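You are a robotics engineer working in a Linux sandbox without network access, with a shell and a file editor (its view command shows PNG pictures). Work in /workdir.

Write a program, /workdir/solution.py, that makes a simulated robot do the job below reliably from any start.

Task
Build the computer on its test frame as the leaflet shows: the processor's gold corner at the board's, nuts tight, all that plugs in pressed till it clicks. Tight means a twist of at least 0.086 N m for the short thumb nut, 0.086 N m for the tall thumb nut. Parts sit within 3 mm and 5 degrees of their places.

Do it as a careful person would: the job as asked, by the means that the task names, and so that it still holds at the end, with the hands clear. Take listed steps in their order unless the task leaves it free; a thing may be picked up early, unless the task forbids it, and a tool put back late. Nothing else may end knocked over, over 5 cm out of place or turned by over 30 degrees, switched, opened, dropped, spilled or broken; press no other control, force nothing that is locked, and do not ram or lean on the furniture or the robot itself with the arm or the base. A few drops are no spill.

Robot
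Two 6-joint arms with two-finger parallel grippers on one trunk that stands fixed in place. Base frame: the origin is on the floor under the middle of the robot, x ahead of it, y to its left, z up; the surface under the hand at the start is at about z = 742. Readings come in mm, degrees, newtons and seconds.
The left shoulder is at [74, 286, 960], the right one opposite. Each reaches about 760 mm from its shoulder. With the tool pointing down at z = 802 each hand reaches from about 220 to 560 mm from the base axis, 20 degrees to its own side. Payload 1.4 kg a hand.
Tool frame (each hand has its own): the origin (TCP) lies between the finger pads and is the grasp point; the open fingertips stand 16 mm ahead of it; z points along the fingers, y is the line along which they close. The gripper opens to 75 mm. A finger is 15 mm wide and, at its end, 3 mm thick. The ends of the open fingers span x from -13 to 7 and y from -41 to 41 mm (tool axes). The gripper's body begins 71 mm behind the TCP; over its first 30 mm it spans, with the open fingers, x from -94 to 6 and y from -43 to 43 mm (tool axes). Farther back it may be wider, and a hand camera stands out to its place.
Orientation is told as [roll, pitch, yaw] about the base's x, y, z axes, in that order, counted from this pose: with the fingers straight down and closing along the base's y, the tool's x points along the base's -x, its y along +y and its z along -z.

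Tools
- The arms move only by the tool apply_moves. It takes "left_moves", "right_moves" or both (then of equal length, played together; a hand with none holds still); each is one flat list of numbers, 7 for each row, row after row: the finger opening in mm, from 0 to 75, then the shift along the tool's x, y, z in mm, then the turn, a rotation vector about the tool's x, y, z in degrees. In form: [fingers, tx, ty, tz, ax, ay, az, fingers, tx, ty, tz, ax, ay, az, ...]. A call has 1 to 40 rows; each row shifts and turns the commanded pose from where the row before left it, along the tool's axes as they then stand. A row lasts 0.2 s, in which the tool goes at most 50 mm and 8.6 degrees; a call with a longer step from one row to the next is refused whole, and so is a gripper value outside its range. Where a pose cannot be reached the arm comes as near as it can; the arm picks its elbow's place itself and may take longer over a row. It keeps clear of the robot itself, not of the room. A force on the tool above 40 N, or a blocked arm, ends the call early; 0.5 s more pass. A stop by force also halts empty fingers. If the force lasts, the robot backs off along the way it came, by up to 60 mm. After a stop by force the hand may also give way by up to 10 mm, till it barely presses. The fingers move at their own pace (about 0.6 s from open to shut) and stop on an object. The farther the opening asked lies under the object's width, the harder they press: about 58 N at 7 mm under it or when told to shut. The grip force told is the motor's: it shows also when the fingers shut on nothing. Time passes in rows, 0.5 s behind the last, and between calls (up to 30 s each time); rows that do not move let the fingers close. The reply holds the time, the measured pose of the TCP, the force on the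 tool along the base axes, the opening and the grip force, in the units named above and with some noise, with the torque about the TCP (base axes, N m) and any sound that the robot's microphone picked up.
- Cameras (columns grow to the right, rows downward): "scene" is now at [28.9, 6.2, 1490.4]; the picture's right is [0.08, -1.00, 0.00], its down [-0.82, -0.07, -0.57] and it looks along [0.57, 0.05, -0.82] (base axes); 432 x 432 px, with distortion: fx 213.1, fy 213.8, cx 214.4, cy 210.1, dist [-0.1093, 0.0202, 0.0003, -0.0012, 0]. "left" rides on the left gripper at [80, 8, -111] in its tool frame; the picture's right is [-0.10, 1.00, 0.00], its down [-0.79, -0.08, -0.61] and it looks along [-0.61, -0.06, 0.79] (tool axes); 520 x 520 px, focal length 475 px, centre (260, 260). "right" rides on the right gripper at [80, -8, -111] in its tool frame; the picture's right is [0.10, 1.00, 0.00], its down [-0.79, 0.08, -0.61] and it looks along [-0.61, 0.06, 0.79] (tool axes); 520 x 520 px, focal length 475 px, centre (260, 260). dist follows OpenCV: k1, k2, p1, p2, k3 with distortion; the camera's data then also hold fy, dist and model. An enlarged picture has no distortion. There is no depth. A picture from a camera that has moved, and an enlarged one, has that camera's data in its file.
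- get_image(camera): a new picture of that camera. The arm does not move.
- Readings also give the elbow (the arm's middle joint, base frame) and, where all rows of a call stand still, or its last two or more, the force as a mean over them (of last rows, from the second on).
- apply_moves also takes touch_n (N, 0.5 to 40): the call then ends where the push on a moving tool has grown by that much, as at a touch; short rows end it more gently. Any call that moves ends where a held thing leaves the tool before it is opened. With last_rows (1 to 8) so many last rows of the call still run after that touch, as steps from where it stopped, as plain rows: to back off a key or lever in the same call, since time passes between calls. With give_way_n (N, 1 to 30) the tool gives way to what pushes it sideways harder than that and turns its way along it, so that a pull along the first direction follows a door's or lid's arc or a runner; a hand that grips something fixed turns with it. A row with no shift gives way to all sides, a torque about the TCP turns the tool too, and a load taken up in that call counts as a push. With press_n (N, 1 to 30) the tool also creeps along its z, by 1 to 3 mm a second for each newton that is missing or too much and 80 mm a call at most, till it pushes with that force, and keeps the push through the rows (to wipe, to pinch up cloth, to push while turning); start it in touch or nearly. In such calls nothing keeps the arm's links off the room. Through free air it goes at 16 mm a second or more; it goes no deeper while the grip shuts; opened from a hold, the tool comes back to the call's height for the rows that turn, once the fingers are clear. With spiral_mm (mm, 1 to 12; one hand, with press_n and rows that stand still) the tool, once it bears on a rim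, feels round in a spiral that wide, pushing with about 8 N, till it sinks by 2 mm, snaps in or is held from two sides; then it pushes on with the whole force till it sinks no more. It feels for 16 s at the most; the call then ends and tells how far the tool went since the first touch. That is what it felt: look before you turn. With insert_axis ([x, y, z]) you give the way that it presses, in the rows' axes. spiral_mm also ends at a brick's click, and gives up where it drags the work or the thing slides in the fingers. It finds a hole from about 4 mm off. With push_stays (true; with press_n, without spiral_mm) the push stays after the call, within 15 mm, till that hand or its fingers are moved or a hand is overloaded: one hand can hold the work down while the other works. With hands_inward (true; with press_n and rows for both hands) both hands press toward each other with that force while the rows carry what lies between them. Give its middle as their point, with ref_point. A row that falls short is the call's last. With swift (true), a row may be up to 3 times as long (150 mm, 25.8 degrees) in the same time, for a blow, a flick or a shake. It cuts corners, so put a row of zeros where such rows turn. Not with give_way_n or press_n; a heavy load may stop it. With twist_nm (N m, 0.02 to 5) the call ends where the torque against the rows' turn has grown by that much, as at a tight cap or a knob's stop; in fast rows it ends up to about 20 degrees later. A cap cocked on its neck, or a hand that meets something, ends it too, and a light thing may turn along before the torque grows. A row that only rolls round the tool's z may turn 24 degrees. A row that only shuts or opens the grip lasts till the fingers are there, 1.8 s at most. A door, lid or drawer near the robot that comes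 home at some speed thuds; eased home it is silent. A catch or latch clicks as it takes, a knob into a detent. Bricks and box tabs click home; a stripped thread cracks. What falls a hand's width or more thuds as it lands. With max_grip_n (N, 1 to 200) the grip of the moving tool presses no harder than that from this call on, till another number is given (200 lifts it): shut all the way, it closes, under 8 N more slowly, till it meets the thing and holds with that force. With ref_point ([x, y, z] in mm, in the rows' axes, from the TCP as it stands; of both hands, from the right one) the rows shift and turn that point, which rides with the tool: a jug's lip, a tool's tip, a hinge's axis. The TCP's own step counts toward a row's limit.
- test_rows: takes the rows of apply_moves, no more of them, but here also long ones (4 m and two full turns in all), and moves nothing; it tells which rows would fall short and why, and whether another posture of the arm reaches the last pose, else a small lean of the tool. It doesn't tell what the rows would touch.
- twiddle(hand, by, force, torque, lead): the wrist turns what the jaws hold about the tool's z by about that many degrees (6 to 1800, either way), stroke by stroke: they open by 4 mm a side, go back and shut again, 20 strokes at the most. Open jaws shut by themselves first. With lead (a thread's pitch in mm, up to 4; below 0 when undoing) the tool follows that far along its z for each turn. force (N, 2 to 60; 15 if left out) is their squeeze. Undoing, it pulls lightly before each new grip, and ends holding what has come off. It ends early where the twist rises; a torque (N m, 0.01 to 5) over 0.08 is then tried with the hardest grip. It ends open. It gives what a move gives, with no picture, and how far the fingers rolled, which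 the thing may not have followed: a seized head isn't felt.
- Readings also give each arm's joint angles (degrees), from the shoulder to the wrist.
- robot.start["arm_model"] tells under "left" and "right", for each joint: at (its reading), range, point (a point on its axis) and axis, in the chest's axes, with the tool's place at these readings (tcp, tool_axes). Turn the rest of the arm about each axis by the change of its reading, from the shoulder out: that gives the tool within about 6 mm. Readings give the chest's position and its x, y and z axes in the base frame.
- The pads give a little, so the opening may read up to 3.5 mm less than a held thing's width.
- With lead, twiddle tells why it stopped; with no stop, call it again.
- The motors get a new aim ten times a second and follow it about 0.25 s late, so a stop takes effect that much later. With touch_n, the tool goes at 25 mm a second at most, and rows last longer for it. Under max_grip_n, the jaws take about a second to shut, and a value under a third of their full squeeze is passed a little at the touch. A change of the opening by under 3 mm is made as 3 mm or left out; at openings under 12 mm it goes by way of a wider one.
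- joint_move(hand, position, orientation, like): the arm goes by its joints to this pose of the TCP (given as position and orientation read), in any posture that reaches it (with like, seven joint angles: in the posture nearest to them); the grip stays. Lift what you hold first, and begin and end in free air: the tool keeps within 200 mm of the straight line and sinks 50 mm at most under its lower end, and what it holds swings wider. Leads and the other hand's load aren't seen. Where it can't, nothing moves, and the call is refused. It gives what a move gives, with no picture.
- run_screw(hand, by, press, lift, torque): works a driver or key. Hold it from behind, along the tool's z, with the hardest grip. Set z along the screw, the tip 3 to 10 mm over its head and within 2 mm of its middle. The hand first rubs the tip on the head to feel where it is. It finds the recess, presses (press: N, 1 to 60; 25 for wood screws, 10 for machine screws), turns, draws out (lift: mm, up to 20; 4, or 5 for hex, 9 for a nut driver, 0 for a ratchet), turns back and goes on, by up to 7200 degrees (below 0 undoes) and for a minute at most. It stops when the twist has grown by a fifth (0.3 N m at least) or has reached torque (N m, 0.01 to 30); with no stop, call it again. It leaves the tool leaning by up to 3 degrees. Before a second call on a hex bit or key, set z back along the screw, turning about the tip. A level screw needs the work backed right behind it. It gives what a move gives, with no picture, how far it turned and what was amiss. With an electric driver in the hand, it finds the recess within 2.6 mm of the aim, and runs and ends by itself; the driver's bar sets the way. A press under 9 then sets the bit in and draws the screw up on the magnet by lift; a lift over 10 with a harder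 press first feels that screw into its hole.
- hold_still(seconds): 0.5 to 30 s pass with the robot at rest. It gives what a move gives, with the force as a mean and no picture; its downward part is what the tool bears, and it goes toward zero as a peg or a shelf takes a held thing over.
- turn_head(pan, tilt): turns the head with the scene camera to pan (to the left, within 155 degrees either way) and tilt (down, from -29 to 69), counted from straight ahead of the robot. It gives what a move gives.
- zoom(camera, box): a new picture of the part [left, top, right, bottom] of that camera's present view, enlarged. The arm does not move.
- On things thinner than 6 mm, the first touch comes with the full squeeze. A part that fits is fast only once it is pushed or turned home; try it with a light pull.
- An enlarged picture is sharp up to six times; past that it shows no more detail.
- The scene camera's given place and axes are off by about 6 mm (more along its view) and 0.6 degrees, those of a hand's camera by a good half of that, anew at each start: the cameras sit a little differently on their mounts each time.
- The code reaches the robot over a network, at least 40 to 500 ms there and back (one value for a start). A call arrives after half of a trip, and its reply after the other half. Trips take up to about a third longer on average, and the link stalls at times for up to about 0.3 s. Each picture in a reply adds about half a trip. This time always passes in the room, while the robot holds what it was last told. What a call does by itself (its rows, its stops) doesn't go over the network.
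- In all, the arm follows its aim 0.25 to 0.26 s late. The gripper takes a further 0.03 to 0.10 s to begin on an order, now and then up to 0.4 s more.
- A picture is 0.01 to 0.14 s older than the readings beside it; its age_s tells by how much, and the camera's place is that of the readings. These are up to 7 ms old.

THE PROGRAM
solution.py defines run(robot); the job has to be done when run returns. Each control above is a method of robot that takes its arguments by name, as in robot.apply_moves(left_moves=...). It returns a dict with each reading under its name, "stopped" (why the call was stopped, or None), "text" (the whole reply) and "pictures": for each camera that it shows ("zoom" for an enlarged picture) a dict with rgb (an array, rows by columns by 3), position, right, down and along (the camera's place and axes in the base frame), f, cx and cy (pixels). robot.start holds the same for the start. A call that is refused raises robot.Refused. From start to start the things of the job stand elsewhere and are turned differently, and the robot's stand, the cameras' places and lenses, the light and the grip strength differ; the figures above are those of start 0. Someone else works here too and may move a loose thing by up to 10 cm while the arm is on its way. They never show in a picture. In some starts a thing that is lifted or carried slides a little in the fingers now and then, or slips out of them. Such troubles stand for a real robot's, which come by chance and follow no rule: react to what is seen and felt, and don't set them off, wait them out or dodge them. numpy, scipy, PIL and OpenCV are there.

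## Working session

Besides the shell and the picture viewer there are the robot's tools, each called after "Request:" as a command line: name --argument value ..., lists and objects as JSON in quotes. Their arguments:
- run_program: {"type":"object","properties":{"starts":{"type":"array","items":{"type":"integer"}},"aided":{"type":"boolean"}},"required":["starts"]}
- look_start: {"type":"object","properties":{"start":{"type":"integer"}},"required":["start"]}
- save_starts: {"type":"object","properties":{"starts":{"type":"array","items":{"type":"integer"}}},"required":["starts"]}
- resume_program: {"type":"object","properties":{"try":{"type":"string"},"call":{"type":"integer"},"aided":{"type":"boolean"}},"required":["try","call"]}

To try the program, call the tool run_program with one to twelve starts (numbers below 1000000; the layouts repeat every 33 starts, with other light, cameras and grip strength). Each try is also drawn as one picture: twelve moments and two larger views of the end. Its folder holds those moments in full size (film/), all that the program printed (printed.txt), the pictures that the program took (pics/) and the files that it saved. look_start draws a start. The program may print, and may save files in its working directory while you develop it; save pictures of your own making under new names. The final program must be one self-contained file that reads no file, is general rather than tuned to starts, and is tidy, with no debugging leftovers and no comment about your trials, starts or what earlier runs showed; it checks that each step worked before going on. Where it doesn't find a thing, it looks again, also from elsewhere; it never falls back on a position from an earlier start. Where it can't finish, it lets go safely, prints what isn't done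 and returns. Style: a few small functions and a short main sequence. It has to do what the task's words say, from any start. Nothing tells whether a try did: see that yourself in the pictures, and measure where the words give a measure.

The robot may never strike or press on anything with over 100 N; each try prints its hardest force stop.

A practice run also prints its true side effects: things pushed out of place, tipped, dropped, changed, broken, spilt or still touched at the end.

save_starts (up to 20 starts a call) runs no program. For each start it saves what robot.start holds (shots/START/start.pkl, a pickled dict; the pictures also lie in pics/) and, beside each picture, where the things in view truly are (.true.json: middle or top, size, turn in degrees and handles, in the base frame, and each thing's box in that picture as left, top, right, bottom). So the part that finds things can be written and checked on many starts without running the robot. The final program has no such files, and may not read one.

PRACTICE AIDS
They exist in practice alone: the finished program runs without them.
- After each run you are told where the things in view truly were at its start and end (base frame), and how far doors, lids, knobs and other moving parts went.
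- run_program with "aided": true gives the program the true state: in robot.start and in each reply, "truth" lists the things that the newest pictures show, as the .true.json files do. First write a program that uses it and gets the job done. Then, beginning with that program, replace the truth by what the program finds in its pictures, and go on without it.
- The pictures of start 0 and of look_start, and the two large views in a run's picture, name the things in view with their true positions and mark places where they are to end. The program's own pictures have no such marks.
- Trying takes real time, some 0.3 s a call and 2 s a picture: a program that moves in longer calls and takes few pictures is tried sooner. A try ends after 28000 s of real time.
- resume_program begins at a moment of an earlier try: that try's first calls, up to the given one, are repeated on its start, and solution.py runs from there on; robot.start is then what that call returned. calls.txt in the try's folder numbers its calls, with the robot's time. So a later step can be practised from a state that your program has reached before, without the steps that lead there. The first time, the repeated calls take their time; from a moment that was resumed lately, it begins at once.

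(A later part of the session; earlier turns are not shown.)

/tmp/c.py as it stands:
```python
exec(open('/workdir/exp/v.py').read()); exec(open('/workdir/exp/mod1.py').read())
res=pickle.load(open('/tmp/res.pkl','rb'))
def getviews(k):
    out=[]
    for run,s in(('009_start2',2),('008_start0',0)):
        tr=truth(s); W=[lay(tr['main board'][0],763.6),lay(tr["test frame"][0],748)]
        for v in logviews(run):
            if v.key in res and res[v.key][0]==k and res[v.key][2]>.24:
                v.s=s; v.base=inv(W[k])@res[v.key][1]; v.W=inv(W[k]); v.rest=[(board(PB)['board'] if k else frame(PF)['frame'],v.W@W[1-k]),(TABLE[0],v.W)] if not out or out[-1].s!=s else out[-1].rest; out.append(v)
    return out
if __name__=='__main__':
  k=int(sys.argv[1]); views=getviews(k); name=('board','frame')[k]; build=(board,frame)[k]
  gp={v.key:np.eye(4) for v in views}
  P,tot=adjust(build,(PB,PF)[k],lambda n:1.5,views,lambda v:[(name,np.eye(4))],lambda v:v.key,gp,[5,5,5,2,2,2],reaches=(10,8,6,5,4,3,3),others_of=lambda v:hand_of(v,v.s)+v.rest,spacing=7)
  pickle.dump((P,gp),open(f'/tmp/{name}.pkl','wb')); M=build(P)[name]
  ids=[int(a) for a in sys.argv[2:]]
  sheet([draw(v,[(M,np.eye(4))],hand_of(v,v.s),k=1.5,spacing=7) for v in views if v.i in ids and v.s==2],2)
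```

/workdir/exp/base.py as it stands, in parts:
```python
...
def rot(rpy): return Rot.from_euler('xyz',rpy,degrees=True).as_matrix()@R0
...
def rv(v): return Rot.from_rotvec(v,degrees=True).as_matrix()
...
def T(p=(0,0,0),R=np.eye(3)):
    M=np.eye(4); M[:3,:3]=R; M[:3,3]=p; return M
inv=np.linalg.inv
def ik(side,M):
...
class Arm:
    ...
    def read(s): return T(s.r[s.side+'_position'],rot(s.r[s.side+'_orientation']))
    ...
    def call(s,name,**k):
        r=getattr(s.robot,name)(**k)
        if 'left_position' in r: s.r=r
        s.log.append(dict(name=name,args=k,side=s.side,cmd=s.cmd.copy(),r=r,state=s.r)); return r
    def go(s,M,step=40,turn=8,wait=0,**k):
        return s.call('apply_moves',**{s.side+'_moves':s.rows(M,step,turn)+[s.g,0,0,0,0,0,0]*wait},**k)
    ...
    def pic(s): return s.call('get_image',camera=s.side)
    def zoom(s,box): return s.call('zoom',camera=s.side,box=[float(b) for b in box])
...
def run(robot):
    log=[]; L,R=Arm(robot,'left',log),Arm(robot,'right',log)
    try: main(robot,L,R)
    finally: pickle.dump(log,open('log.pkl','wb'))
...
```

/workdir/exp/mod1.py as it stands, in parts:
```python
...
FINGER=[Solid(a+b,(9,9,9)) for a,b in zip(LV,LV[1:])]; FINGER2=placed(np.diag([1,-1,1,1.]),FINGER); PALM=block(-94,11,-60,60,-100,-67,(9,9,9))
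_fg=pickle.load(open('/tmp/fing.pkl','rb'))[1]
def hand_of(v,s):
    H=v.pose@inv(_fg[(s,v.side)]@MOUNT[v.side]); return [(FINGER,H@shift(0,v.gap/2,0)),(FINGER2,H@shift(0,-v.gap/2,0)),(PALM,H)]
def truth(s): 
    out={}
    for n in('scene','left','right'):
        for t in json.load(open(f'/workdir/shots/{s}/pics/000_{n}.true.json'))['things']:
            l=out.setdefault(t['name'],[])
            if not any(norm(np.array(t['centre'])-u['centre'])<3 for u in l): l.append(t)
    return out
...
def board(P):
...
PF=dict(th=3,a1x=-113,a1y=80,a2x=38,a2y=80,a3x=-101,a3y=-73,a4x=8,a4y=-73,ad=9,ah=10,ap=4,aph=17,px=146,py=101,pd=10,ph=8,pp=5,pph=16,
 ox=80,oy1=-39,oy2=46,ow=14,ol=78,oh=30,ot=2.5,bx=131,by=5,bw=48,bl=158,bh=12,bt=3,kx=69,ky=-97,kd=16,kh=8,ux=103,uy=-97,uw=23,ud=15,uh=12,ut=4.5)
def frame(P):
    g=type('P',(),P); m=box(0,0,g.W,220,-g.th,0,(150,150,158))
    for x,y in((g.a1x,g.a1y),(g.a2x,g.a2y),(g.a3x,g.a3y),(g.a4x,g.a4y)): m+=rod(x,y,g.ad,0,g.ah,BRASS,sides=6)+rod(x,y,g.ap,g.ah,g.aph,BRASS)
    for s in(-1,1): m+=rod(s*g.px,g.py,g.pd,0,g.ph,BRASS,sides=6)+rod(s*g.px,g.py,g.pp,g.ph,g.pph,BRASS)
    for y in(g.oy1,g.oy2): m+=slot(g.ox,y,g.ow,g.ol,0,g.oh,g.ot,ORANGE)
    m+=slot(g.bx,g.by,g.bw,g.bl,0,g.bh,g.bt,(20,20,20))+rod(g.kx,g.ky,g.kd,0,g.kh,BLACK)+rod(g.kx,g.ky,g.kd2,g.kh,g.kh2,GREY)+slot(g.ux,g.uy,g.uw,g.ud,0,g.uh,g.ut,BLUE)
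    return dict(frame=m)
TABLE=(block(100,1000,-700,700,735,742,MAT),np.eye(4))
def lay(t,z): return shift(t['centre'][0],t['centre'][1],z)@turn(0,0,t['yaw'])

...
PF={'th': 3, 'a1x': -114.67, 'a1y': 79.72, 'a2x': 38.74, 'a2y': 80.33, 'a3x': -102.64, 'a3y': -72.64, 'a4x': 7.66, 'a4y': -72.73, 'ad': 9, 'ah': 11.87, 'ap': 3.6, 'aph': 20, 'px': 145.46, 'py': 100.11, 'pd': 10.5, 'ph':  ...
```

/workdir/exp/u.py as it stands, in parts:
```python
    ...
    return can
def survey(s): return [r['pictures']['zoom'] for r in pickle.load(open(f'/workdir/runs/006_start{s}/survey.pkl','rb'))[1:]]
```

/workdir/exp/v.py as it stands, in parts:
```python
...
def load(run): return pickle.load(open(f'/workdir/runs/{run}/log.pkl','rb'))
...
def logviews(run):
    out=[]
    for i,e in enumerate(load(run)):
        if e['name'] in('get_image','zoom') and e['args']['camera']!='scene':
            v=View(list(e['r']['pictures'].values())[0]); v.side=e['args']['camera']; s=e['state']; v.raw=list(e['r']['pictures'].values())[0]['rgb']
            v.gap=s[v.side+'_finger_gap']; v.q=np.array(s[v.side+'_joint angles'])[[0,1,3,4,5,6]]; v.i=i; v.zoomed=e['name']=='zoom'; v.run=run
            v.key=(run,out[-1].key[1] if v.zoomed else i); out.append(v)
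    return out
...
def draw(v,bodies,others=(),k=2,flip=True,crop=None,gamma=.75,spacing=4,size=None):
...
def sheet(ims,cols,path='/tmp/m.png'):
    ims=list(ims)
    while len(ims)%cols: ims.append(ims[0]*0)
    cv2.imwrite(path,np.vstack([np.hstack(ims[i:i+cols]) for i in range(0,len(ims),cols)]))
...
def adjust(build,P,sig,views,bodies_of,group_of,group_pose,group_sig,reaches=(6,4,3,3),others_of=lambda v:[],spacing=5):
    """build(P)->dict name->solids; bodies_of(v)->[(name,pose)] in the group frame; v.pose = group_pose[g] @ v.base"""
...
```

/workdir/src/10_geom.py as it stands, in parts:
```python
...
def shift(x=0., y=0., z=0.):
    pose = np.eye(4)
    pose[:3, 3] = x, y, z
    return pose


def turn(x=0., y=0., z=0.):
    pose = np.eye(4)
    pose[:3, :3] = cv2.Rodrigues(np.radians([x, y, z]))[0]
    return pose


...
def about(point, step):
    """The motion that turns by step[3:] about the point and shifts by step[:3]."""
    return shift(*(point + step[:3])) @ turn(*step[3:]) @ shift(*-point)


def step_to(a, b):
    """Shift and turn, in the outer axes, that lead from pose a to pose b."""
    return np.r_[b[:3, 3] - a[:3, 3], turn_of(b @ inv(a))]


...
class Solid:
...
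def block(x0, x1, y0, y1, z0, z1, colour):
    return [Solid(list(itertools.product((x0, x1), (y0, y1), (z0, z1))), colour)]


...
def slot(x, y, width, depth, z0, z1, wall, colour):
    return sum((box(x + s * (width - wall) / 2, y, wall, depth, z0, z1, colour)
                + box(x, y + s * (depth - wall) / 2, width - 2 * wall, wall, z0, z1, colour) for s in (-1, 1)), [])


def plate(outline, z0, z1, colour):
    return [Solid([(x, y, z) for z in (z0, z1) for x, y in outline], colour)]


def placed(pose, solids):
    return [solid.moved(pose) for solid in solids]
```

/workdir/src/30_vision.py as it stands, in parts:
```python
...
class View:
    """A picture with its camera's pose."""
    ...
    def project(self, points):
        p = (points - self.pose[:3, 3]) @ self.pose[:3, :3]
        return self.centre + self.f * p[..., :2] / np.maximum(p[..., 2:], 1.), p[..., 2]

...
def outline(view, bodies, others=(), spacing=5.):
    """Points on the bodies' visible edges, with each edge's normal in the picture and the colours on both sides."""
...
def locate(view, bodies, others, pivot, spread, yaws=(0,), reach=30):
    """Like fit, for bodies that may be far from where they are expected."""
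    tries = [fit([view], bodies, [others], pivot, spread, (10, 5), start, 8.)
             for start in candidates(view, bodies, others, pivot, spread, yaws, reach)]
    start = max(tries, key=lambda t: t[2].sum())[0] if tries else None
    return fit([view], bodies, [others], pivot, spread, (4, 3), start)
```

```bash
cd /workdir && rm -f /tmp/m.png && python3 - <<'E'
import pickle
s=open('exp/mod1.py').read()
s=s.replace("m=box(0,0,g.W,220,-g.th,0,(150,150,158))","m=box(0,0,g.W,g.D,-g.th,0,(150,150,158))").replace("rod(s*g.px,g.py","rod(g.px if s>0 else g.px2,g.py")
s=s[:s.index('\nPB={')]
PB={k:round(float(v),2) for k,v in pickle.load(open('/tmp/board.pkl','rb'))[0].items()}; PF={k:round(float(v),2) for k,v in pickle.load(open('/tmp/frame.pkl','rb'))[0].items()}
PF.update(D=220,px2=-PF['px'])
s+=f"\nPB={PB}\nPF={PF}\n"
s+='''
def survey(s):
    out=[]
    for i,r in enumerate(pickle.load(open(f'/workdir/runs/006_start{s}/survey.pkl','rb'))[1:]):
        v=View(r['pictures']['zoom']); v.raw=r['pictures']['zoom']['rgb']; v.s=s; v.i=i; v.key=('sc',s); v.side='scene'; out.append(v)
    return out
'''
open('exp/mod1.py','w').write(s)
E
cat > /tmp/d.py <<'E'
exec(open('/tmp/c.py').read().split("if __name__")[0])
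views=getviews(1); gp=pickle.load(open('/tmp/frame.pkl','rb'))[1]; F=frame(PF)['frame']
for s in range(12):
    W=lay(truth(s)['test frame'][0],748); sv=survey(s); c=W[:3,3]
    v=min(sv,key=lambda v:norm(v.project(c)[0]-216)); tot,H,sup=locate(v,[(F,W)],[TABLE],c,[15,15,3,.5,.5,1],reach=40)
    tot,H,sup=fit(sv,[(F,W)],[[TABLE]]*8,c,[15,15,10,1,1,1],start=tot); print(s,tot.round(1),'%.2f'%sup.mean(),end=' | ')
    W=about(c,tot)@W; gp[('sc',s)]=np.eye(4)
    for v in sv: v.base=inv(W)@v.told; v.rest=[(TABLE[0],inv(W))]; views.append(v)
P=dict(PF,a1y=80,a2y=80,a3y=-72.3,a4y=-72.3)
P,tot=adjust(frame,P,lambda n:0 if n in('a1y','a2y','a3y','a4y') else 2,views,lambda v:[('frame',np.eye(4))],lambda v:v.key,gp,[9,9,9,2,2,2],reaches=(6,6,6,5,5,5,4,4,4,3,3),others_of=lambda v:(hand_of(v,v.s) if v.side!='scene' else [])+v.rest,spacing=7)
pickle.dump((P,gp),open('/tmp/frame2.pkl','wb'))
E
python3 /tmp/d.py | sed 's/([0-9.]*)//g'
```

```text
0 [ 5.4  3.2 -2.2  0.2 -0.4 -0.3] 0.51 | 1 [ 2.2 -3.1  4.7 -0.3  0.3 -0.2] 0.58 | 2 [ -1.3   5.6 -10.2   0.1   0.3   0.7] 0.55 | 3 [ 8.2 -9.5 -0.7 -0.3 -0.2  0. ] 0.55 | 4 [ 11.3   1.4 -10.2  -0.4  -0.2  -0.1] 0.49 | 5 [ 1.1  3.3 -6.4  0.2 -0.2 -0. ] 0.60 | 6 [ 2.2  8.1  4.2  0.  -0.  -0.1] 0.62 | 7 [12.2  5.1  3.1  0.2 -0.6 -0. ] 0.50 | 8 [  3.   -3.  -15.4   0.4   0.1  -0.7] 0.57 | 9 [ -4.5  -0.2 -14.5  -0.3   0.4   0.7] 0.44 | 10 [ 2.5 -2.2 -3.  -0.3  0.1 -0.3] 0.53 | 11 [ 6.5 -0.1 -7.1  0.2 -0.1 -0.7] 0.57 | support 0.467 support 0.475 support 0.477 support 0.482 support 0.485 support 0.494 support 0.501 support 0.500 support 0.502 support 0.502 support 0.502 
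th=2.94 a1x=-112.98 a2x=37.49 a3x=-100.96 a4x=7.49 ad=8.69 ah=12.16 ap=3.78 aph=20.39 px=144.76 py=100.11 pd=10.57 ph=12.44 pp=5.89 pph=18.00 ox=78.86 oy1=-37.13 oy2=47.08 ow=14.11 ol=77.31 oh=25.33 ot=1.80 bx=128.91 by=5.08 bw=47.45 bl=157.36 bh=14.60 bt=-0.00 kx=68.85 ky=-97.34 kd=15.62 kh=8.44 ux=102.92 uy=-97.27 uw=22.67 ud=14.69 uh=11.96 ut=4.02 W=305.13 kd2=10.76 kh2=9.69 D=219.70 px2=-143.13
```

```bash
cd /workdir && rm -f /tmp/m.png && cp /tmp/fing.pkl exp/fing.pkl && sed -i "s#/tmp/fing.pkl#/workdir/exp/fing.pkl#" exp/mod1.py && cat > src/20_models.py <<'E'


# ---------------------------------------------------------------- the things (x to the right, y to the back, as on the leaflet)

GREEN, RED, WHITE, BLACK, BLUE = (45, 105, 60), (175, 40, 35), (225, 222, 212), (42, 42, 44), (40, 75, 160)
STEEL, BRASS, ORANGE, YELLOW = (165, 170, 175), (175, 140, 50), (215, 115, 40), (230, 205, 45)
GREY, MAT, SHADE, MIRROR = (185, 185, 187), (85, 140, 195), (9, 9, 9), (60, 95, 70)

HOLES = (-75.1, 75.3), (75.2, 75.3), (-63.1, -77), (45.1, -77)
SOCKET = shift(12, -11.7)
BOARD = (box(0, 0, 170, 170, -1.7, 0, GREEN) + sum((rod(x, y, 4.9, -1, .05, BLACK) for x, y in HOLES), [])
         + block(-42, 58, 60.4, 84.4, 0, 32.3, MIRROR) + block(-42, 58, 60.4, 84.4, 32.3, 32.8, STEEL)
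         + slot(-46.1, -11.8, 8.3, 140, 0, 6, 1.7, RED) + slot(72.2, -11.8, 8.3, 140, 0, 6, 1.7, RED)
         + slot(-78.2, -7.8, 8.3, 90, 0, 7.9, 1.7, WHITE) + slot(-22, 40.3, 28.3, 7.8, 0, 6.9, 1.6, BLUE)
         + slot(-18, -73.9, 26.1, 9.1, 0, 6.9, 1.6, BLACK)
         + rod(46.1, 42.3, 10.2, 0, 1.8, WHITE) + rod(46.1, 42.3, 2.7, 1.8, 7, BRASS)
         + plate([(-20.2, -28.4), (-20.2, -44), (-4.6, -44)], 0, .1, YELLOW)
         + sum((rod(-33.1, y, 5.9, 0, 6.4, MIRROR) + rod(-33.1, y, 5.9, 6.4, 6.7, GREY) for y in (-19.8, -10.8, -1.8, 7.2)), [])
         + placed(SOCKET, box(0, 0, 44.7, 44.7, 0, 2.7, BLACK))
         + sum((placed(SOCKET @ turn(0, 0, a), box(0, 20.8, 44.7, 3.1, 2.7, 5.3, WHITE)
                       + box(20.8, 15.1, 3.1, 8.3, 2.7, 5.3, WHITE) + box(-20.8, 15.1, 3.1, 8.3, 2.7, 5.3, WHITE)
                       + rod(0, 45, 8, 0, 6.5, MIRROR) + rod(0, 45, 8, 6.5, 6.8, STEEL) + rod(0, 45, 4, 6.8, 16.5, GREY))
                for a in (0, 180)), []))

BOARD_SEAT = shift(-38.6, 4.7, 13.8)
FRAME = (box(0, 0, 307, 219.7, -3, 0, (150, 150, 158))
         + placed(BOARD_SEAT, sum((rod(x, y, 8.7, -13.8, -1.7, BRASS, sides=6) + rod(x, y, 3.8, -1.7, 6.6, BRASS)
                                   for x, y in HOLES), []))
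         + sum((rod(x, 100.1, 10.6, 0, 12.4, BRASS, sides=6) + rod(x, 100.1, 5.9, 12.4, 18, BRASS) for x in (-144, 144)), [])
         + slot(78.1, -37.1, 14.1, 77.3, 0, 25.3, 1.8, ORANGE) + slot(78.1, 47.1, 14.1, 77.3, 0, 25.3, 1.8, ORANGE)
         + slot(128.1, 5.1, 47.6, 157.6, 0, 14.3, 3.2, (20, 20, 20)) + slot(102.1, -97.3, 22.7, 14.7, 0, 12, 4, BLUE)
         + rod(68, -97.3, 15.7, 0, 8.3, BLACK) + rod(68, -97.3, 10.8, 8.3, 9.7, GREY))

_LEVELS = [[(x, y, z) for x in xs for y in ys] for z, xs, ys in (
    (13.7, (-6, 6), (0, 2.9)), (-11.7, (-27.3, 5.6), (.6, 7.6)), (-51, (-65.5, 6.4), (3.4, 23.3)), (-70, (-84, 9), (3.4, 23.3)))]
FINGER = [Solid(a + b, SHADE) for a, b in zip(_LEVELS, _LEVELS[1:])]
FINGERS = FINGER, placed(np.diag([1., -1, 1, 1]), FINGER)
PALM = block(-94, 11, -60, 60, -100, -67, SHADE)
MOUNT = {'left': shift(80.05, 8.1, -111.3) @ turn(-28.48, -31.42, 91.8),
         'right': shift(80.35, -8.15, -111.75) @ turn(-30.56, -27.75, 81.11)}
E
cat > /tmp/e.py <<'E'
exec(open('/workdir/exp/v.py').read())
A={v.i:v for v in logviews('009_start2')}; B={v.i:v for v in logviews('008_start0')}
sheet([draw(v,[],k=1,gamma=.65) for v in [A[165],A[174],A[180],A[183],A[192],A[201],A[207],A[216],A[222]]],3)
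E
python3 /tmp/e.py
```

```text
(no output)
```

View /tmp/m.png

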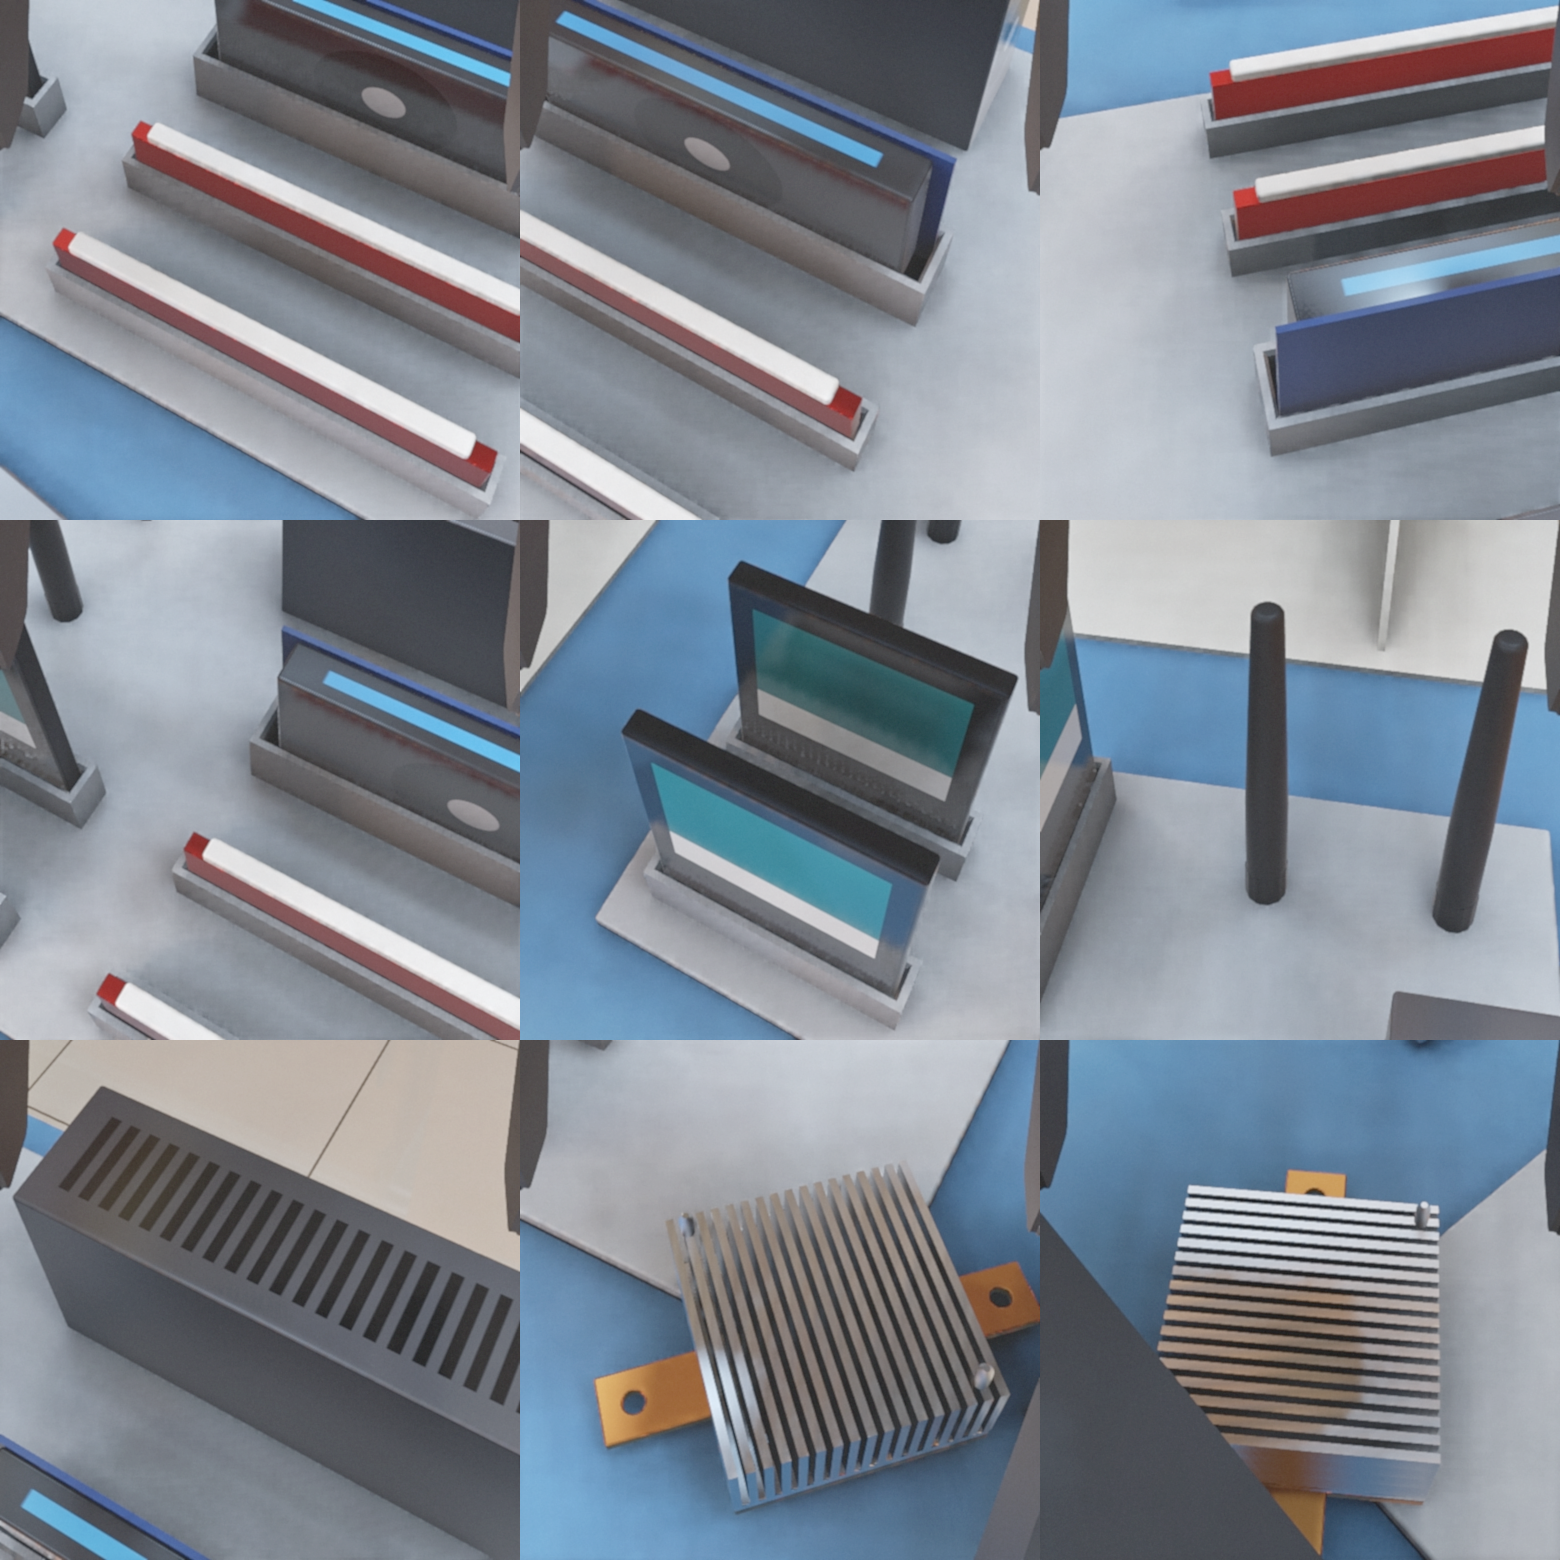

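```bash
cd /workdir && rm -f /tmp/m.png && cat > /tmp/e.py <<'E'
exec(open('/workdir/exp/v.py').read())
A={v.i:v for v in logviews('009_start2')}; B={v.i:v for v in logviews('008_start0')}
print([ (i,v.f) for i,v in B.items() if i in(56,57,60,61,64,65,94,95,98,99,102,103,106,107)])
sheet([draw(v,[],k=1,gamma=.65) for v in [A[65],A[68],A[71],A[74],A[77],A[83],A[95],A[102],B[98] if 98 in B else B[97]]],3)
E
python3 /tmp/e.py
```

```text
[(56, 949.5), (57, 949.5), (60, 949.5), (61, 949.5), (64, 949.5), (65, 949.5), (94, 949.5), (95, 949.5), (98, 949.5), (99, 949.5), (102, 949.5), (103, 949.5), (106, 949.5), (107, 949.5)]
```

View /tmp/m.png

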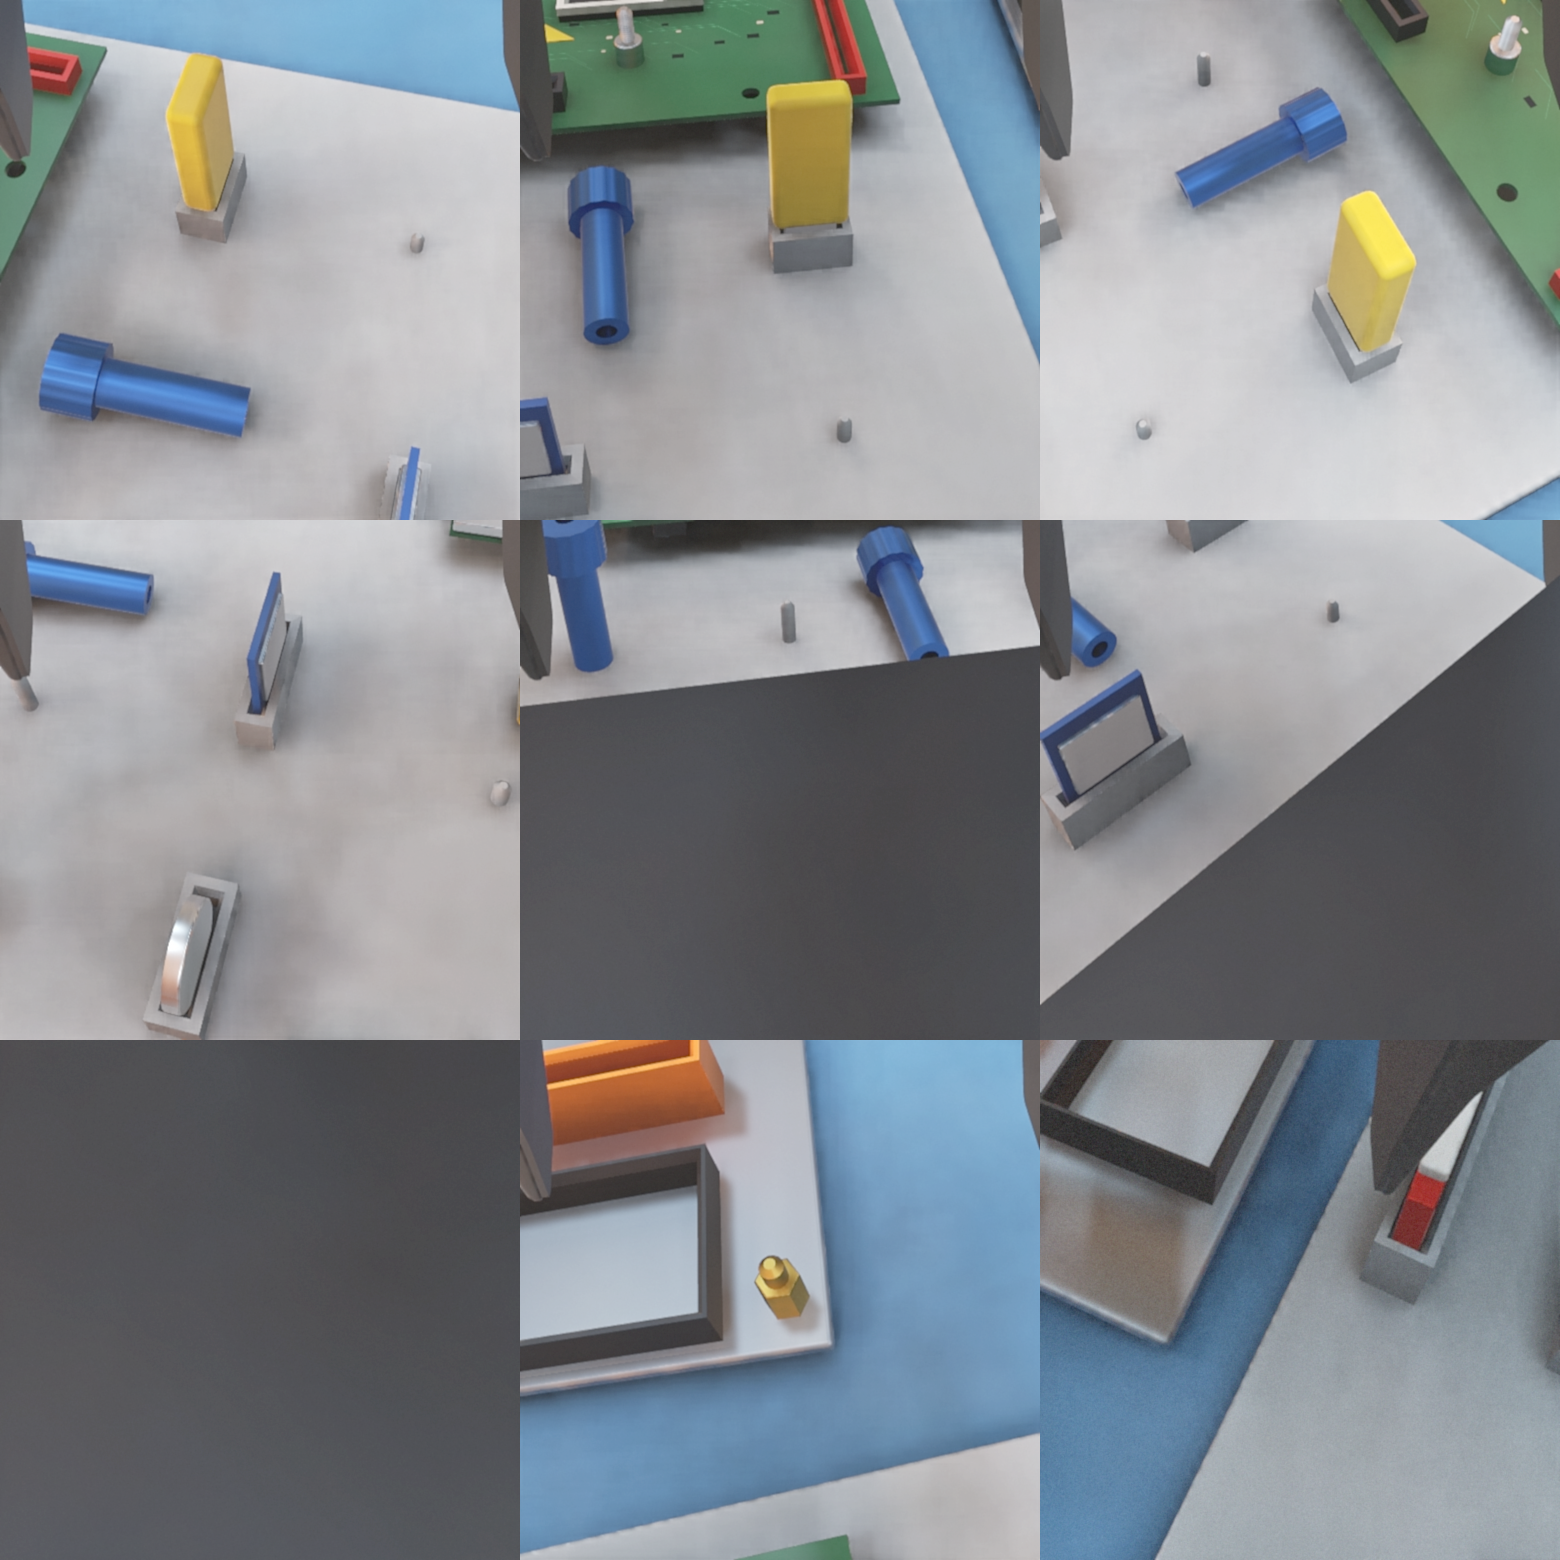

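```bash
cd /workdir && cat > src/40_kin.py <<'E'


# ---------------------------------------------------------------- the arms' geometry

SIDE = {'left': 1, 'right': -1}
RANGES = np.array([[-148, 173], [-88, 118], [2, 175], [-88, 88], [2, 178], [-118, 118]])


def joints_for(side, pose):
    """The six joint angles that put the tool at this pose, or None where it is too far."""
    s, x, z = SIDE[side], pose[:3, 0], pose[:3, 2]
    wrist = pose[:3, 3] - 166.4 * z - 44 * x - [60, 300 * s, 960]
    heading = np.arctan2(wrist[1], wrist[0])
    ahead = np.array([np.cos(heading), np.sin(heading), 0])
    pitch = np.arctan2(z @ ahead, z[2]) % (2 * np.pi)
    r, h = wrist @ ahead - 20 - 73.8 * np.sin(pitch), wrist[2] - 73.8 * np.cos(pitch)
    bend = (r * r + h * h - 264 ** 2 - 252.2 ** 2) / (2 * 264 * 252.2)
    if abs(bend) > 1:
        return None
    shoulder = np.arctan2(r, h) - np.arctan2(252.2 * np.sqrt(1 - bend ** 2), 264 + 252.2 * bend)
    elbow = np.arccos(bend) + np.radians(13.76)
    k = np.cos(pitch) * ahead - np.sin(pitch) * Z
    sway = np.arcsin(np.clip(z[1] * ahead[0] - z[0] * ahead[1], -1, 1))
    return np.degrees([-s * heading, shoulder, elbow, pitch - shoulder - elbow, np.pi / 2 + s * sway,
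                       -s * np.arctan2(k @ pose[:3, 1] * -1, k @ x)])


def chain(side, joints):
    """The tool's pose at these joint angles, and each joint's place and axis."""
    s = SIDE[side]
    pose, places, axes = shift(60, 300 * s, 960), [], []
    for offset, axis, angle in zip((0 * X, 20 * X, 264 * Z, 245 * Z - 60 * X, 73.8 * Z, 0 * X),
                                   (-s * Z, Y, Y, Y, -s * X, -s * Z), joints - np.array([0, 0, 0, 0, 90, 0])):
        pose = pose @ shift(*offset)
        places.append(pose[:3, 3])
        axes.append(pose[:3, :3] @ axis)
        pose = pose @ turn(*axis * angle)
    return pose @ shift(44, 0, 166.4), np.array(places), np.array(axes)


def jacobian(side, joints, point=None):
    """Shift of the point (mm) and turn (degrees) per degree of each joint."""
    pose, places, axes = chain(side, joints)
    return np.c_[np.radians(np.cross(axes, (pose[:3, 3] if point is None else point) - places)), axes].T
E
cat > /tmp/f.py <<'E'
exec(open('/workdir/exp/v.py').read()); exec(open('/workdir/exp/mod1.py').read().split('PB=dict')[0].split('\n',1)[1]); TABLE=(block(100,1000,-700,700,735,742,MAT),np.eye(4))
def lay(t,z): return shift(t['centre'][0],t['centre'][1],z)@turn(0,0,t['yaw'])
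from mod1 import_x if False else None
E
cat > /tmp/f.py <<'E'
exec(open('/workdir/exp/v.py').read()); exec(open('/workdir/exp/mod1.py').read())
res=pickle.load(open('/tmp/res.pkl','rb')); out=[]
for run,s in(('009_start2',2),('008_start0',0)):
    tr=truth(s); bodies=[(BOARD,lay(tr['main board'][0],763.7)),(FRAME,lay(tr['test frame'][0],749))]
    for v in logviews(run):
        if v.zoomed or v.key not in res or res[v.key][2]<.3: continue
        v.pose=res[v.key][1]; hb=hand_of(v,s); Hr=v.told@inv(MOUNT[v.side]); q=joints_for(v.side,Hr); assert abs(q-v.q).max()<1,(q,v.q)
        for k in(0,1):
            v.pose=res[v.key][1]
            if len(outline(v,[bodies[k]],hb)[0])<350: continue
            piv=Hr[:3,3]; tot,H,sup=locate(v,[bodies[k]],hb+[TABLE,bodies[1-k]],piv,[10,10,10,3,3,3],reach=25)
            if sup.mean()<.38: continue
            Ht=inv(about(piv,tot))@v.pose@inv(_fg[(s,v.side)]@MOUNT[v.side]); out.append(dict(s=s,side=v.side,k=k,q=q,Hr=Hr,e=step_to(Hr,Ht),H=H,o=bodies[k][1][:3,3],i=v.i))
pickle.dump(out,open('/tmp/kin.pkl','wb')); print(len(out))
E
python3 /tmp/f.py; cat > /tmp/g.py <<'E'
exec(open('/workdir/exp/v.py').read())
D=pickle.load(open('/tmp/kin.pkl','rb'))
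def sk(v): return np.array([[0,-v[2],v[1]],[v[2],0,-v[0]],[-v[1],v[0],0]])
def solve(D,parts):
    rows=[]
    for d in D:
        R=d['Hr'][:3,:3]; J=jacobian(d['side'],d['q']); B={}
        B['tool']=(np.kron(np.eye(2),R),[3,3,3,3,3,3]); B['joint']=(J,[1]*6)
        G=np.eye(6); G[:3,3:]=-np.radians(sk(d['Hr'][:3,3]-d['o'])); G=G[:,[0,1,2,5]]
        B['obj']=(np.c_[G*(d['k']==0),G*(d['k']==1)],[.7,.7,.7,.4,1,1,3,.4])
        _,pl,ax=chain(d['side'],d['q']); W=pl[4]; tip=d['Hr'][:3,3]; pts=[((pl[1]+pl[2])/2,1.5,1),((pl[2]+pl[3])/2,1.,2),(pl[3],.4,3),(W,.4,4),(W+R[:,2]*70,.7,5)]
        tau=np.array([sum(np.cross(p-pl[j],[0,0,-9.8*m])@ax[j]/1000 for p,m,l in pts if l>=j) for j in range(6)])
        B['sag']=(J*tau,[.2]*6); Gb=np.eye(6); Gb[:3,3:]=-np.radians(sk(tip-[60,300*SIDE[d['side']],900])); B['base']=(Gb,[2,2,2,.5,.5,.5])
        rows.append(B)
    sig=np.concatenate([rows[0][p][1] for p in parts]); A=[np.hstack([B[p][0] for p in parts]) for B in rows]
    C=[inv(inv(d['H'])+np.diag([.7,.7,.7,.15,.15,.15])**2) for d in D]
    x=np.linalg.solve(sum(a.T@c@a for a,c in zip(A,C))+np.diag(1/np.array(sig)**2),sum(a.T@c@d['e'] for a,c,d in zip(A,C,D)))
    r=np.array([d['e']-a@x for a,d in zip(A,D)]); return x,r
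for key in((2,'left'),(2,'right'),(0,'left')):
    d=[a for a in D if (a['s'],a['side'])==key]; print(key,len(d))
    for parts in(['tool','obj'],['tool','joint','obj'],['tool','joint','sag','obj'],['tool','joint','sag','base','obj']):
        x,r=solve(d,parts); print('  ',len(parts),r.std(0),x.round(1) if len(parts)==4 else '')
E
python3 /tmp/g.py
```

```text
77
(2, 'left') 52
   2 [2.04 2.82 1.91 1.48 0.87 0.27] 
   3 [2.08 1.05 1.44 0.35 0.2  0.21] 
   4 [1.73 1.16 1.53 0.32 0.33 0.21] [ 0.3  0.7 -0.3 -0.1 -0.1  0.8  0.1 -1.6  0.4 -3.  -0.7 -0.1  0.   0.1  0.1  0.2  0.1 -0.  -6.6  0.9  0.4  0.1 -6.5  2.9 -0.6 -0.2]
   5 [1.54 0.97 0.98 0.24 0.19 0.19] 
(2, 'right') 8
   2 [0.65 1.17 0.63 0.14 0.26 0.1 ] 
   3 [0.67 0.99 0.61 0.1  0.14 0.1 ] 
   4 [0.63 0.95 0.61 0.11 0.13 0.1 ] [-0.7 -1.7 -1.8  0.1  0.  -1.9  0.2 -0.2  0.4 -0.4 -0.4 -0.4  0.   0.   0.   0.1 -0.  -0.   0.   0.   0.   0.   0.9  1.  -1.6 -0.2]
   5 [0.39 0.8  0.71 0.1  0.13 0.1 ] 
(0, 'left') 13
   2 [1.41 1.37 1.65 0.57 0.54 0.33] 
   3 [1.19 1.1  1.4  0.33 0.38 0.23] 
   4 [1.02 1.04 1.23 0.34 0.35 0.22] [-0.2 -1.8 -0.1 -0.3  0.1 -2.1  0.3 -1.  -0.5 -2.   1.   0.4  0.  -0.   0.5 -0.1  0.  -0.  -0.4  0.3  0.3 -0.1 -0.1 -1.  -1.3  0.3]
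   5 [0.93 0.82 1.18 0.2  0.32 0.19] 
```

```bash
cd /workdir
cat > exp/e5.py <<'E'
def main(robot,L,R):
    import itertools
    seen={}
    def note(r):
        for t in r.get('truth') or []:
            l=seen.setdefault(t['name'],[])
            if not any(np.linalg.norm(np.array(t['centre'])-u['centre'])<5 for u in l): l.append(t)
    note(robot.start)
    L.go(T([150,520,1000],rot([0,0,40]))); R.go(T([150,-520,1000],rot([0,0,-40])))
    L.call('turn_head',pan=0,tilt=58)
    for x,y in itertools.product((60,135,210,285),(130,205)): note(L.call('zoom',camera='scene',box=[x,y,x+85,y+85]))
    print({k:len(v) for k,v in seen.items()})
    pickle.dump(seen,open('seen.pkl','wb'))
    MO={'left':T([80.05,8.1,-111.3],rv([-28.48,-31.42,91.8])),'right':T([80.35,-8.15,-111.75],rv([-30.56,-27.75,81.11]))}
    def orbit(A,p,zmin):
        s=1 if A.side=='left' else -1
        az=np.degrees(np.arctan2(p[1]-300*s,p[0]-60))
        for dy,pitch in((-95,5),(-45,-20),(0,-10),(45,-20),(95,5)):
            Rm=rv([0,0,az+dy])@rot([0,pitch,0]); d=Rm@np.array([-np.sin(.36),0,np.cos(.36)])
            for dist in(190,220,250,280):
                M=T(p-dist*d-Rm@MO[A.side][:3,3],Rm); q=ik(A.side,M)
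                if M[2,3]>zmin and q is not None and q[2]>25 and abs(q[3])<84 and abs(q[5])<114 and M[0,3]>225 and (M@MO[A.side])[0,3]>150: break
            else: continue
            A.go(M)
            if 'out of reach' in A.r['text']: A.cmd=A.read(); continue
            c=A.pic()['pictures'][A.side]; v=np.array(p)-c['position']; u=260+c['f']*np.array([v@c['right'],v@c['down']])/(v@c['along'])
            u=np.clip(u,90,430); A.zoom([u[0]-87,u[1]-87,u[0]+87,u[1]+87])
    b=seen['main board'][0]; B=T(b['centre'],rv([0,0,b['yaw']]))
    pts=[(B@[x,y,-22,1])[:3] for x,y in((58,-133),(-5,-185),(-64,-185),(56,-230),(-45,-237),(-45,-135))]
    rest=[np.array(t['centre']) for k in('short thumb nut','tall thumb nut','beeper','finned cooler','cooler fan') for t in seen.get(k,[])]
    for p in pts+[p for p in rest if p[1]>0]: orbit(L,p,835)
    L.go(T([150,520,1000],rot([0,0,40])))
    for p in [p for p in rest if p[1]<=0]: orbit(R,p,875)
    for k in('memory module','graphics card','power supply'): orbit(R,np.array(seen[k][0]['centre']),895)
E
cat exp/base.py exp/e5.py > solution.py
```

```text
(no output)
```

Request:
run_program --starts '[4,0]' --aided true

```text
start 4: the program ran to its end; ended at 182 s after 191 calls; force stops 0; side effects: none; picture: runs/012_start4/film.png
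truly, at the start (base frame, mm): test frame middle [582.0, 9.0, 758.0], turned -86.0 degrees; main board middle [636.0, 289.0, 779.0], turned -90.0 degrees; processor middle [405.0, 235.0, 758.0], turned 0.0 degrees; finned cooler middle [372.0, -214.0, 765.0], turned 169.0 degrees; power supply middle [561.0, -352.0, 788.0], turned -90.0 degrees; short thumb nut middle [346.0, 404.0, 750.0], turned 168.0 degrees; tall thumb nut middle [511.0, 365.0, 769.0], turned -90.0 degrees; memory module middle [546.0, -190.0, 766.0], turned -90.0 degrees; solid state drive middle [691.0, -190.0, 798.0], turned -90.0 degrees; aerial middle [706.0, -295.0, 802.0], turned -90.0 degrees; short thumb nut middle [322.0, 272.0, 750.0], turned -63.0 degrees; tall thumb nut middle [492.0, 292.0, 755.0], turned -11.0 degrees; memory module middle [546.0, -232.0, 766.0], turned -90.0 degrees; solid state drive middle [691.0, -235.0, 798.0], turned -90.0 degrees; aerial middle [706.0, -350.0, 802.0], turned -90.0 degrees; graphics card middle [546.0, -280.0, 782.0], turned -90.0 degrees
truly, at the end (base frame, mm): test frame middle [582.0, 9.0, 758.0], turned -86.0 degrees; main board middle [636.0, 289.0, 779.0], turned -90.0 degrees; processor middle [405.0, 235.0, 758.0], turned 0.0 degrees; finned cooler middle [372.0, -214.0, 765.0], turned 169.0 degrees; power supply middle [561.0, -352.0, 788.0], turned -90.0 degrees; short thumb nut middle [346.0, 404.0, 750.0], turned 168.0 degrees; tall thumb nut middle [511.0, 365.0, 769.0], turned -90.0 degrees; memory module middle [546.0, -190.0, 766.0], turned -90.0 degrees; solid state drive middle [691.0, -190.0, 798.0], turned -90.0 degrees; aerial middle [706.0, -295.0, 802.0], turned -90.0 degrees; short thumb nut middle [322.0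, 272.0, 750.0], turned -63.0 degrees; tall thumb nut middle [492.0, 292.0, 755.0], turned -11.0 degrees; memory module middle [546.0, -232.0, 766.0], turned -90.0 degrees; solid state drive middle [691.0, -235.0, 798.0], turned -90.0 degrees; aerial middle [706.0, -350.0, 802.0], turned -90.0 degrees; graphics card middle [546.0, -280.0, 782.0], turned -90.0 degrees
{'test frame': 1, 'main board': 1, 'processor': 1, 'finned cooler': 1, 'power supply': 1, 'short thumb nut': 2, 'tall thumb nut': 2, 'memory module': 2, 'solid state drive': 2, 'aerial': 2, 'graphics card': 1}

start 0: the program ran to its end; ended at 209 s after 208 calls; force stops 0; side effects: none; picture: runs/012_start0/film.png
truly, at the start (base frame, mm): test frame middle [434.0, 8.0, 758.0], turned -88.0 degrees; main board middle [531.0, 303.0, 779.0], turned -87.0 degrees; processor middle [304.0, 235.0, 758.0], turned 3.0 degrees; finned cooler middle [246.0, 104.0, 759.0], turned -43.0 degrees; power supply middle [370.0, -347.0, 788.0], turned -89.0 degrees; tall thumb nut middle [427.0, 414.0, 752.0], turned 89.0 degrees; memory module middle [434.0, -189.0, 766.0], turned -91.0 degrees; solid state drive middle [579.0, -192.0, 798.0], turned -91.0 degrees; aerial middle [592.0, -298.0, 802.0], turned -91.0 degrees; tall thumb nut middle [386.0, 284.0, 754.0], turned -167.0 degrees; memory module middle [433.0, -231.0, 766.0], turned -91.0 degrees; solid state drive middle [578.0, -237.0, 798.0], turned -91.0 degrees; aerial middle [591.0, -353.0, 802.0], turned -91.0 degrees; graphics card middle [432.0, -278.0, 782.0], turned -91.0 degrees; cooler fan middle [298.0, -266.0, 755.0], turned -143.0 degrees; beeper middle [614.0, 121.0, 748.0], turned -38.0 degrees
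truly, at the end (base frame, mm): test frame middle [434.0, 8.0, 758.0], turned -88.0 degrees; main board middle [531.0, 303.0, 779.0], turned -87.0 degrees; processor middle [304.0, 235.0, 758.0], turned 3.0 degrees; finned cooler middle [246.0, 104.0, 759.0], turned -43.0 degrees; power supply middle [370.0, -347.0, 788.0], turned -89.0 degrees; short thumb nut middle [274.0, 402.0, 752.0], turned 74.0 degrees; tall thumb nut middle [427.0, 414.0, 752.0], turned 89.0 degrees; memory module middle [434.0, -189.0, 766.0], turned -91.0 degrees; solid state drive middle [579.0, -192.0, 798.0], turned -91.0 degrees; aerial middle [592.0, -298.0, 802.0], turned -91.0 degrees; tall thumb nut middle [386.0, 284.0, 754.0], turned -167.0 degrees; memory module middle [433.0, -231.0, 766.0], turned -91.0 degrees; solid state drive middle [578.0, -237.0, 798.0], turned -91.0 degrees; aerial middle [591.0, -353.0, 802.0], turned -91.0 degrees; graphics card middle [432.0, -278.0, 782.0], turned -91.0 degrees; cooler fan middle [298.0, -266.0, 755.0], turned -143.0 degrees
{'test frame': 1, 'main board': 1, 'processor': 1, 'finned cooler': 1, 'power supply': 1, 'tall thumb nut': 2, 'memory module': 2, 'solid state drive': 2, 'aerial': 2, 'graphics card': 1, 'cooler fan': 1, 'beeper': 1, 'short thumb nut': 2}
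```

```bash
cd /workdir && rm -f /tmp/m.png && cat > /tmp/e.py <<'E'
exec(open('/workdir/exp/v.py').read())
ims=[]
for run in('012_start4','012_start0'):
    for v in logviews(run):
        if v.zoomed:
            im=draw(v,[],size=128,gamma=.7); cv2.putText(im,'%s.%d'%(run[-1],v.i),(2,12),0,.42,(0,0,255),1); ims.append(im)
sheet(ims,12)
E
python3 /tmp/e.py
```

```text
(no output)
```

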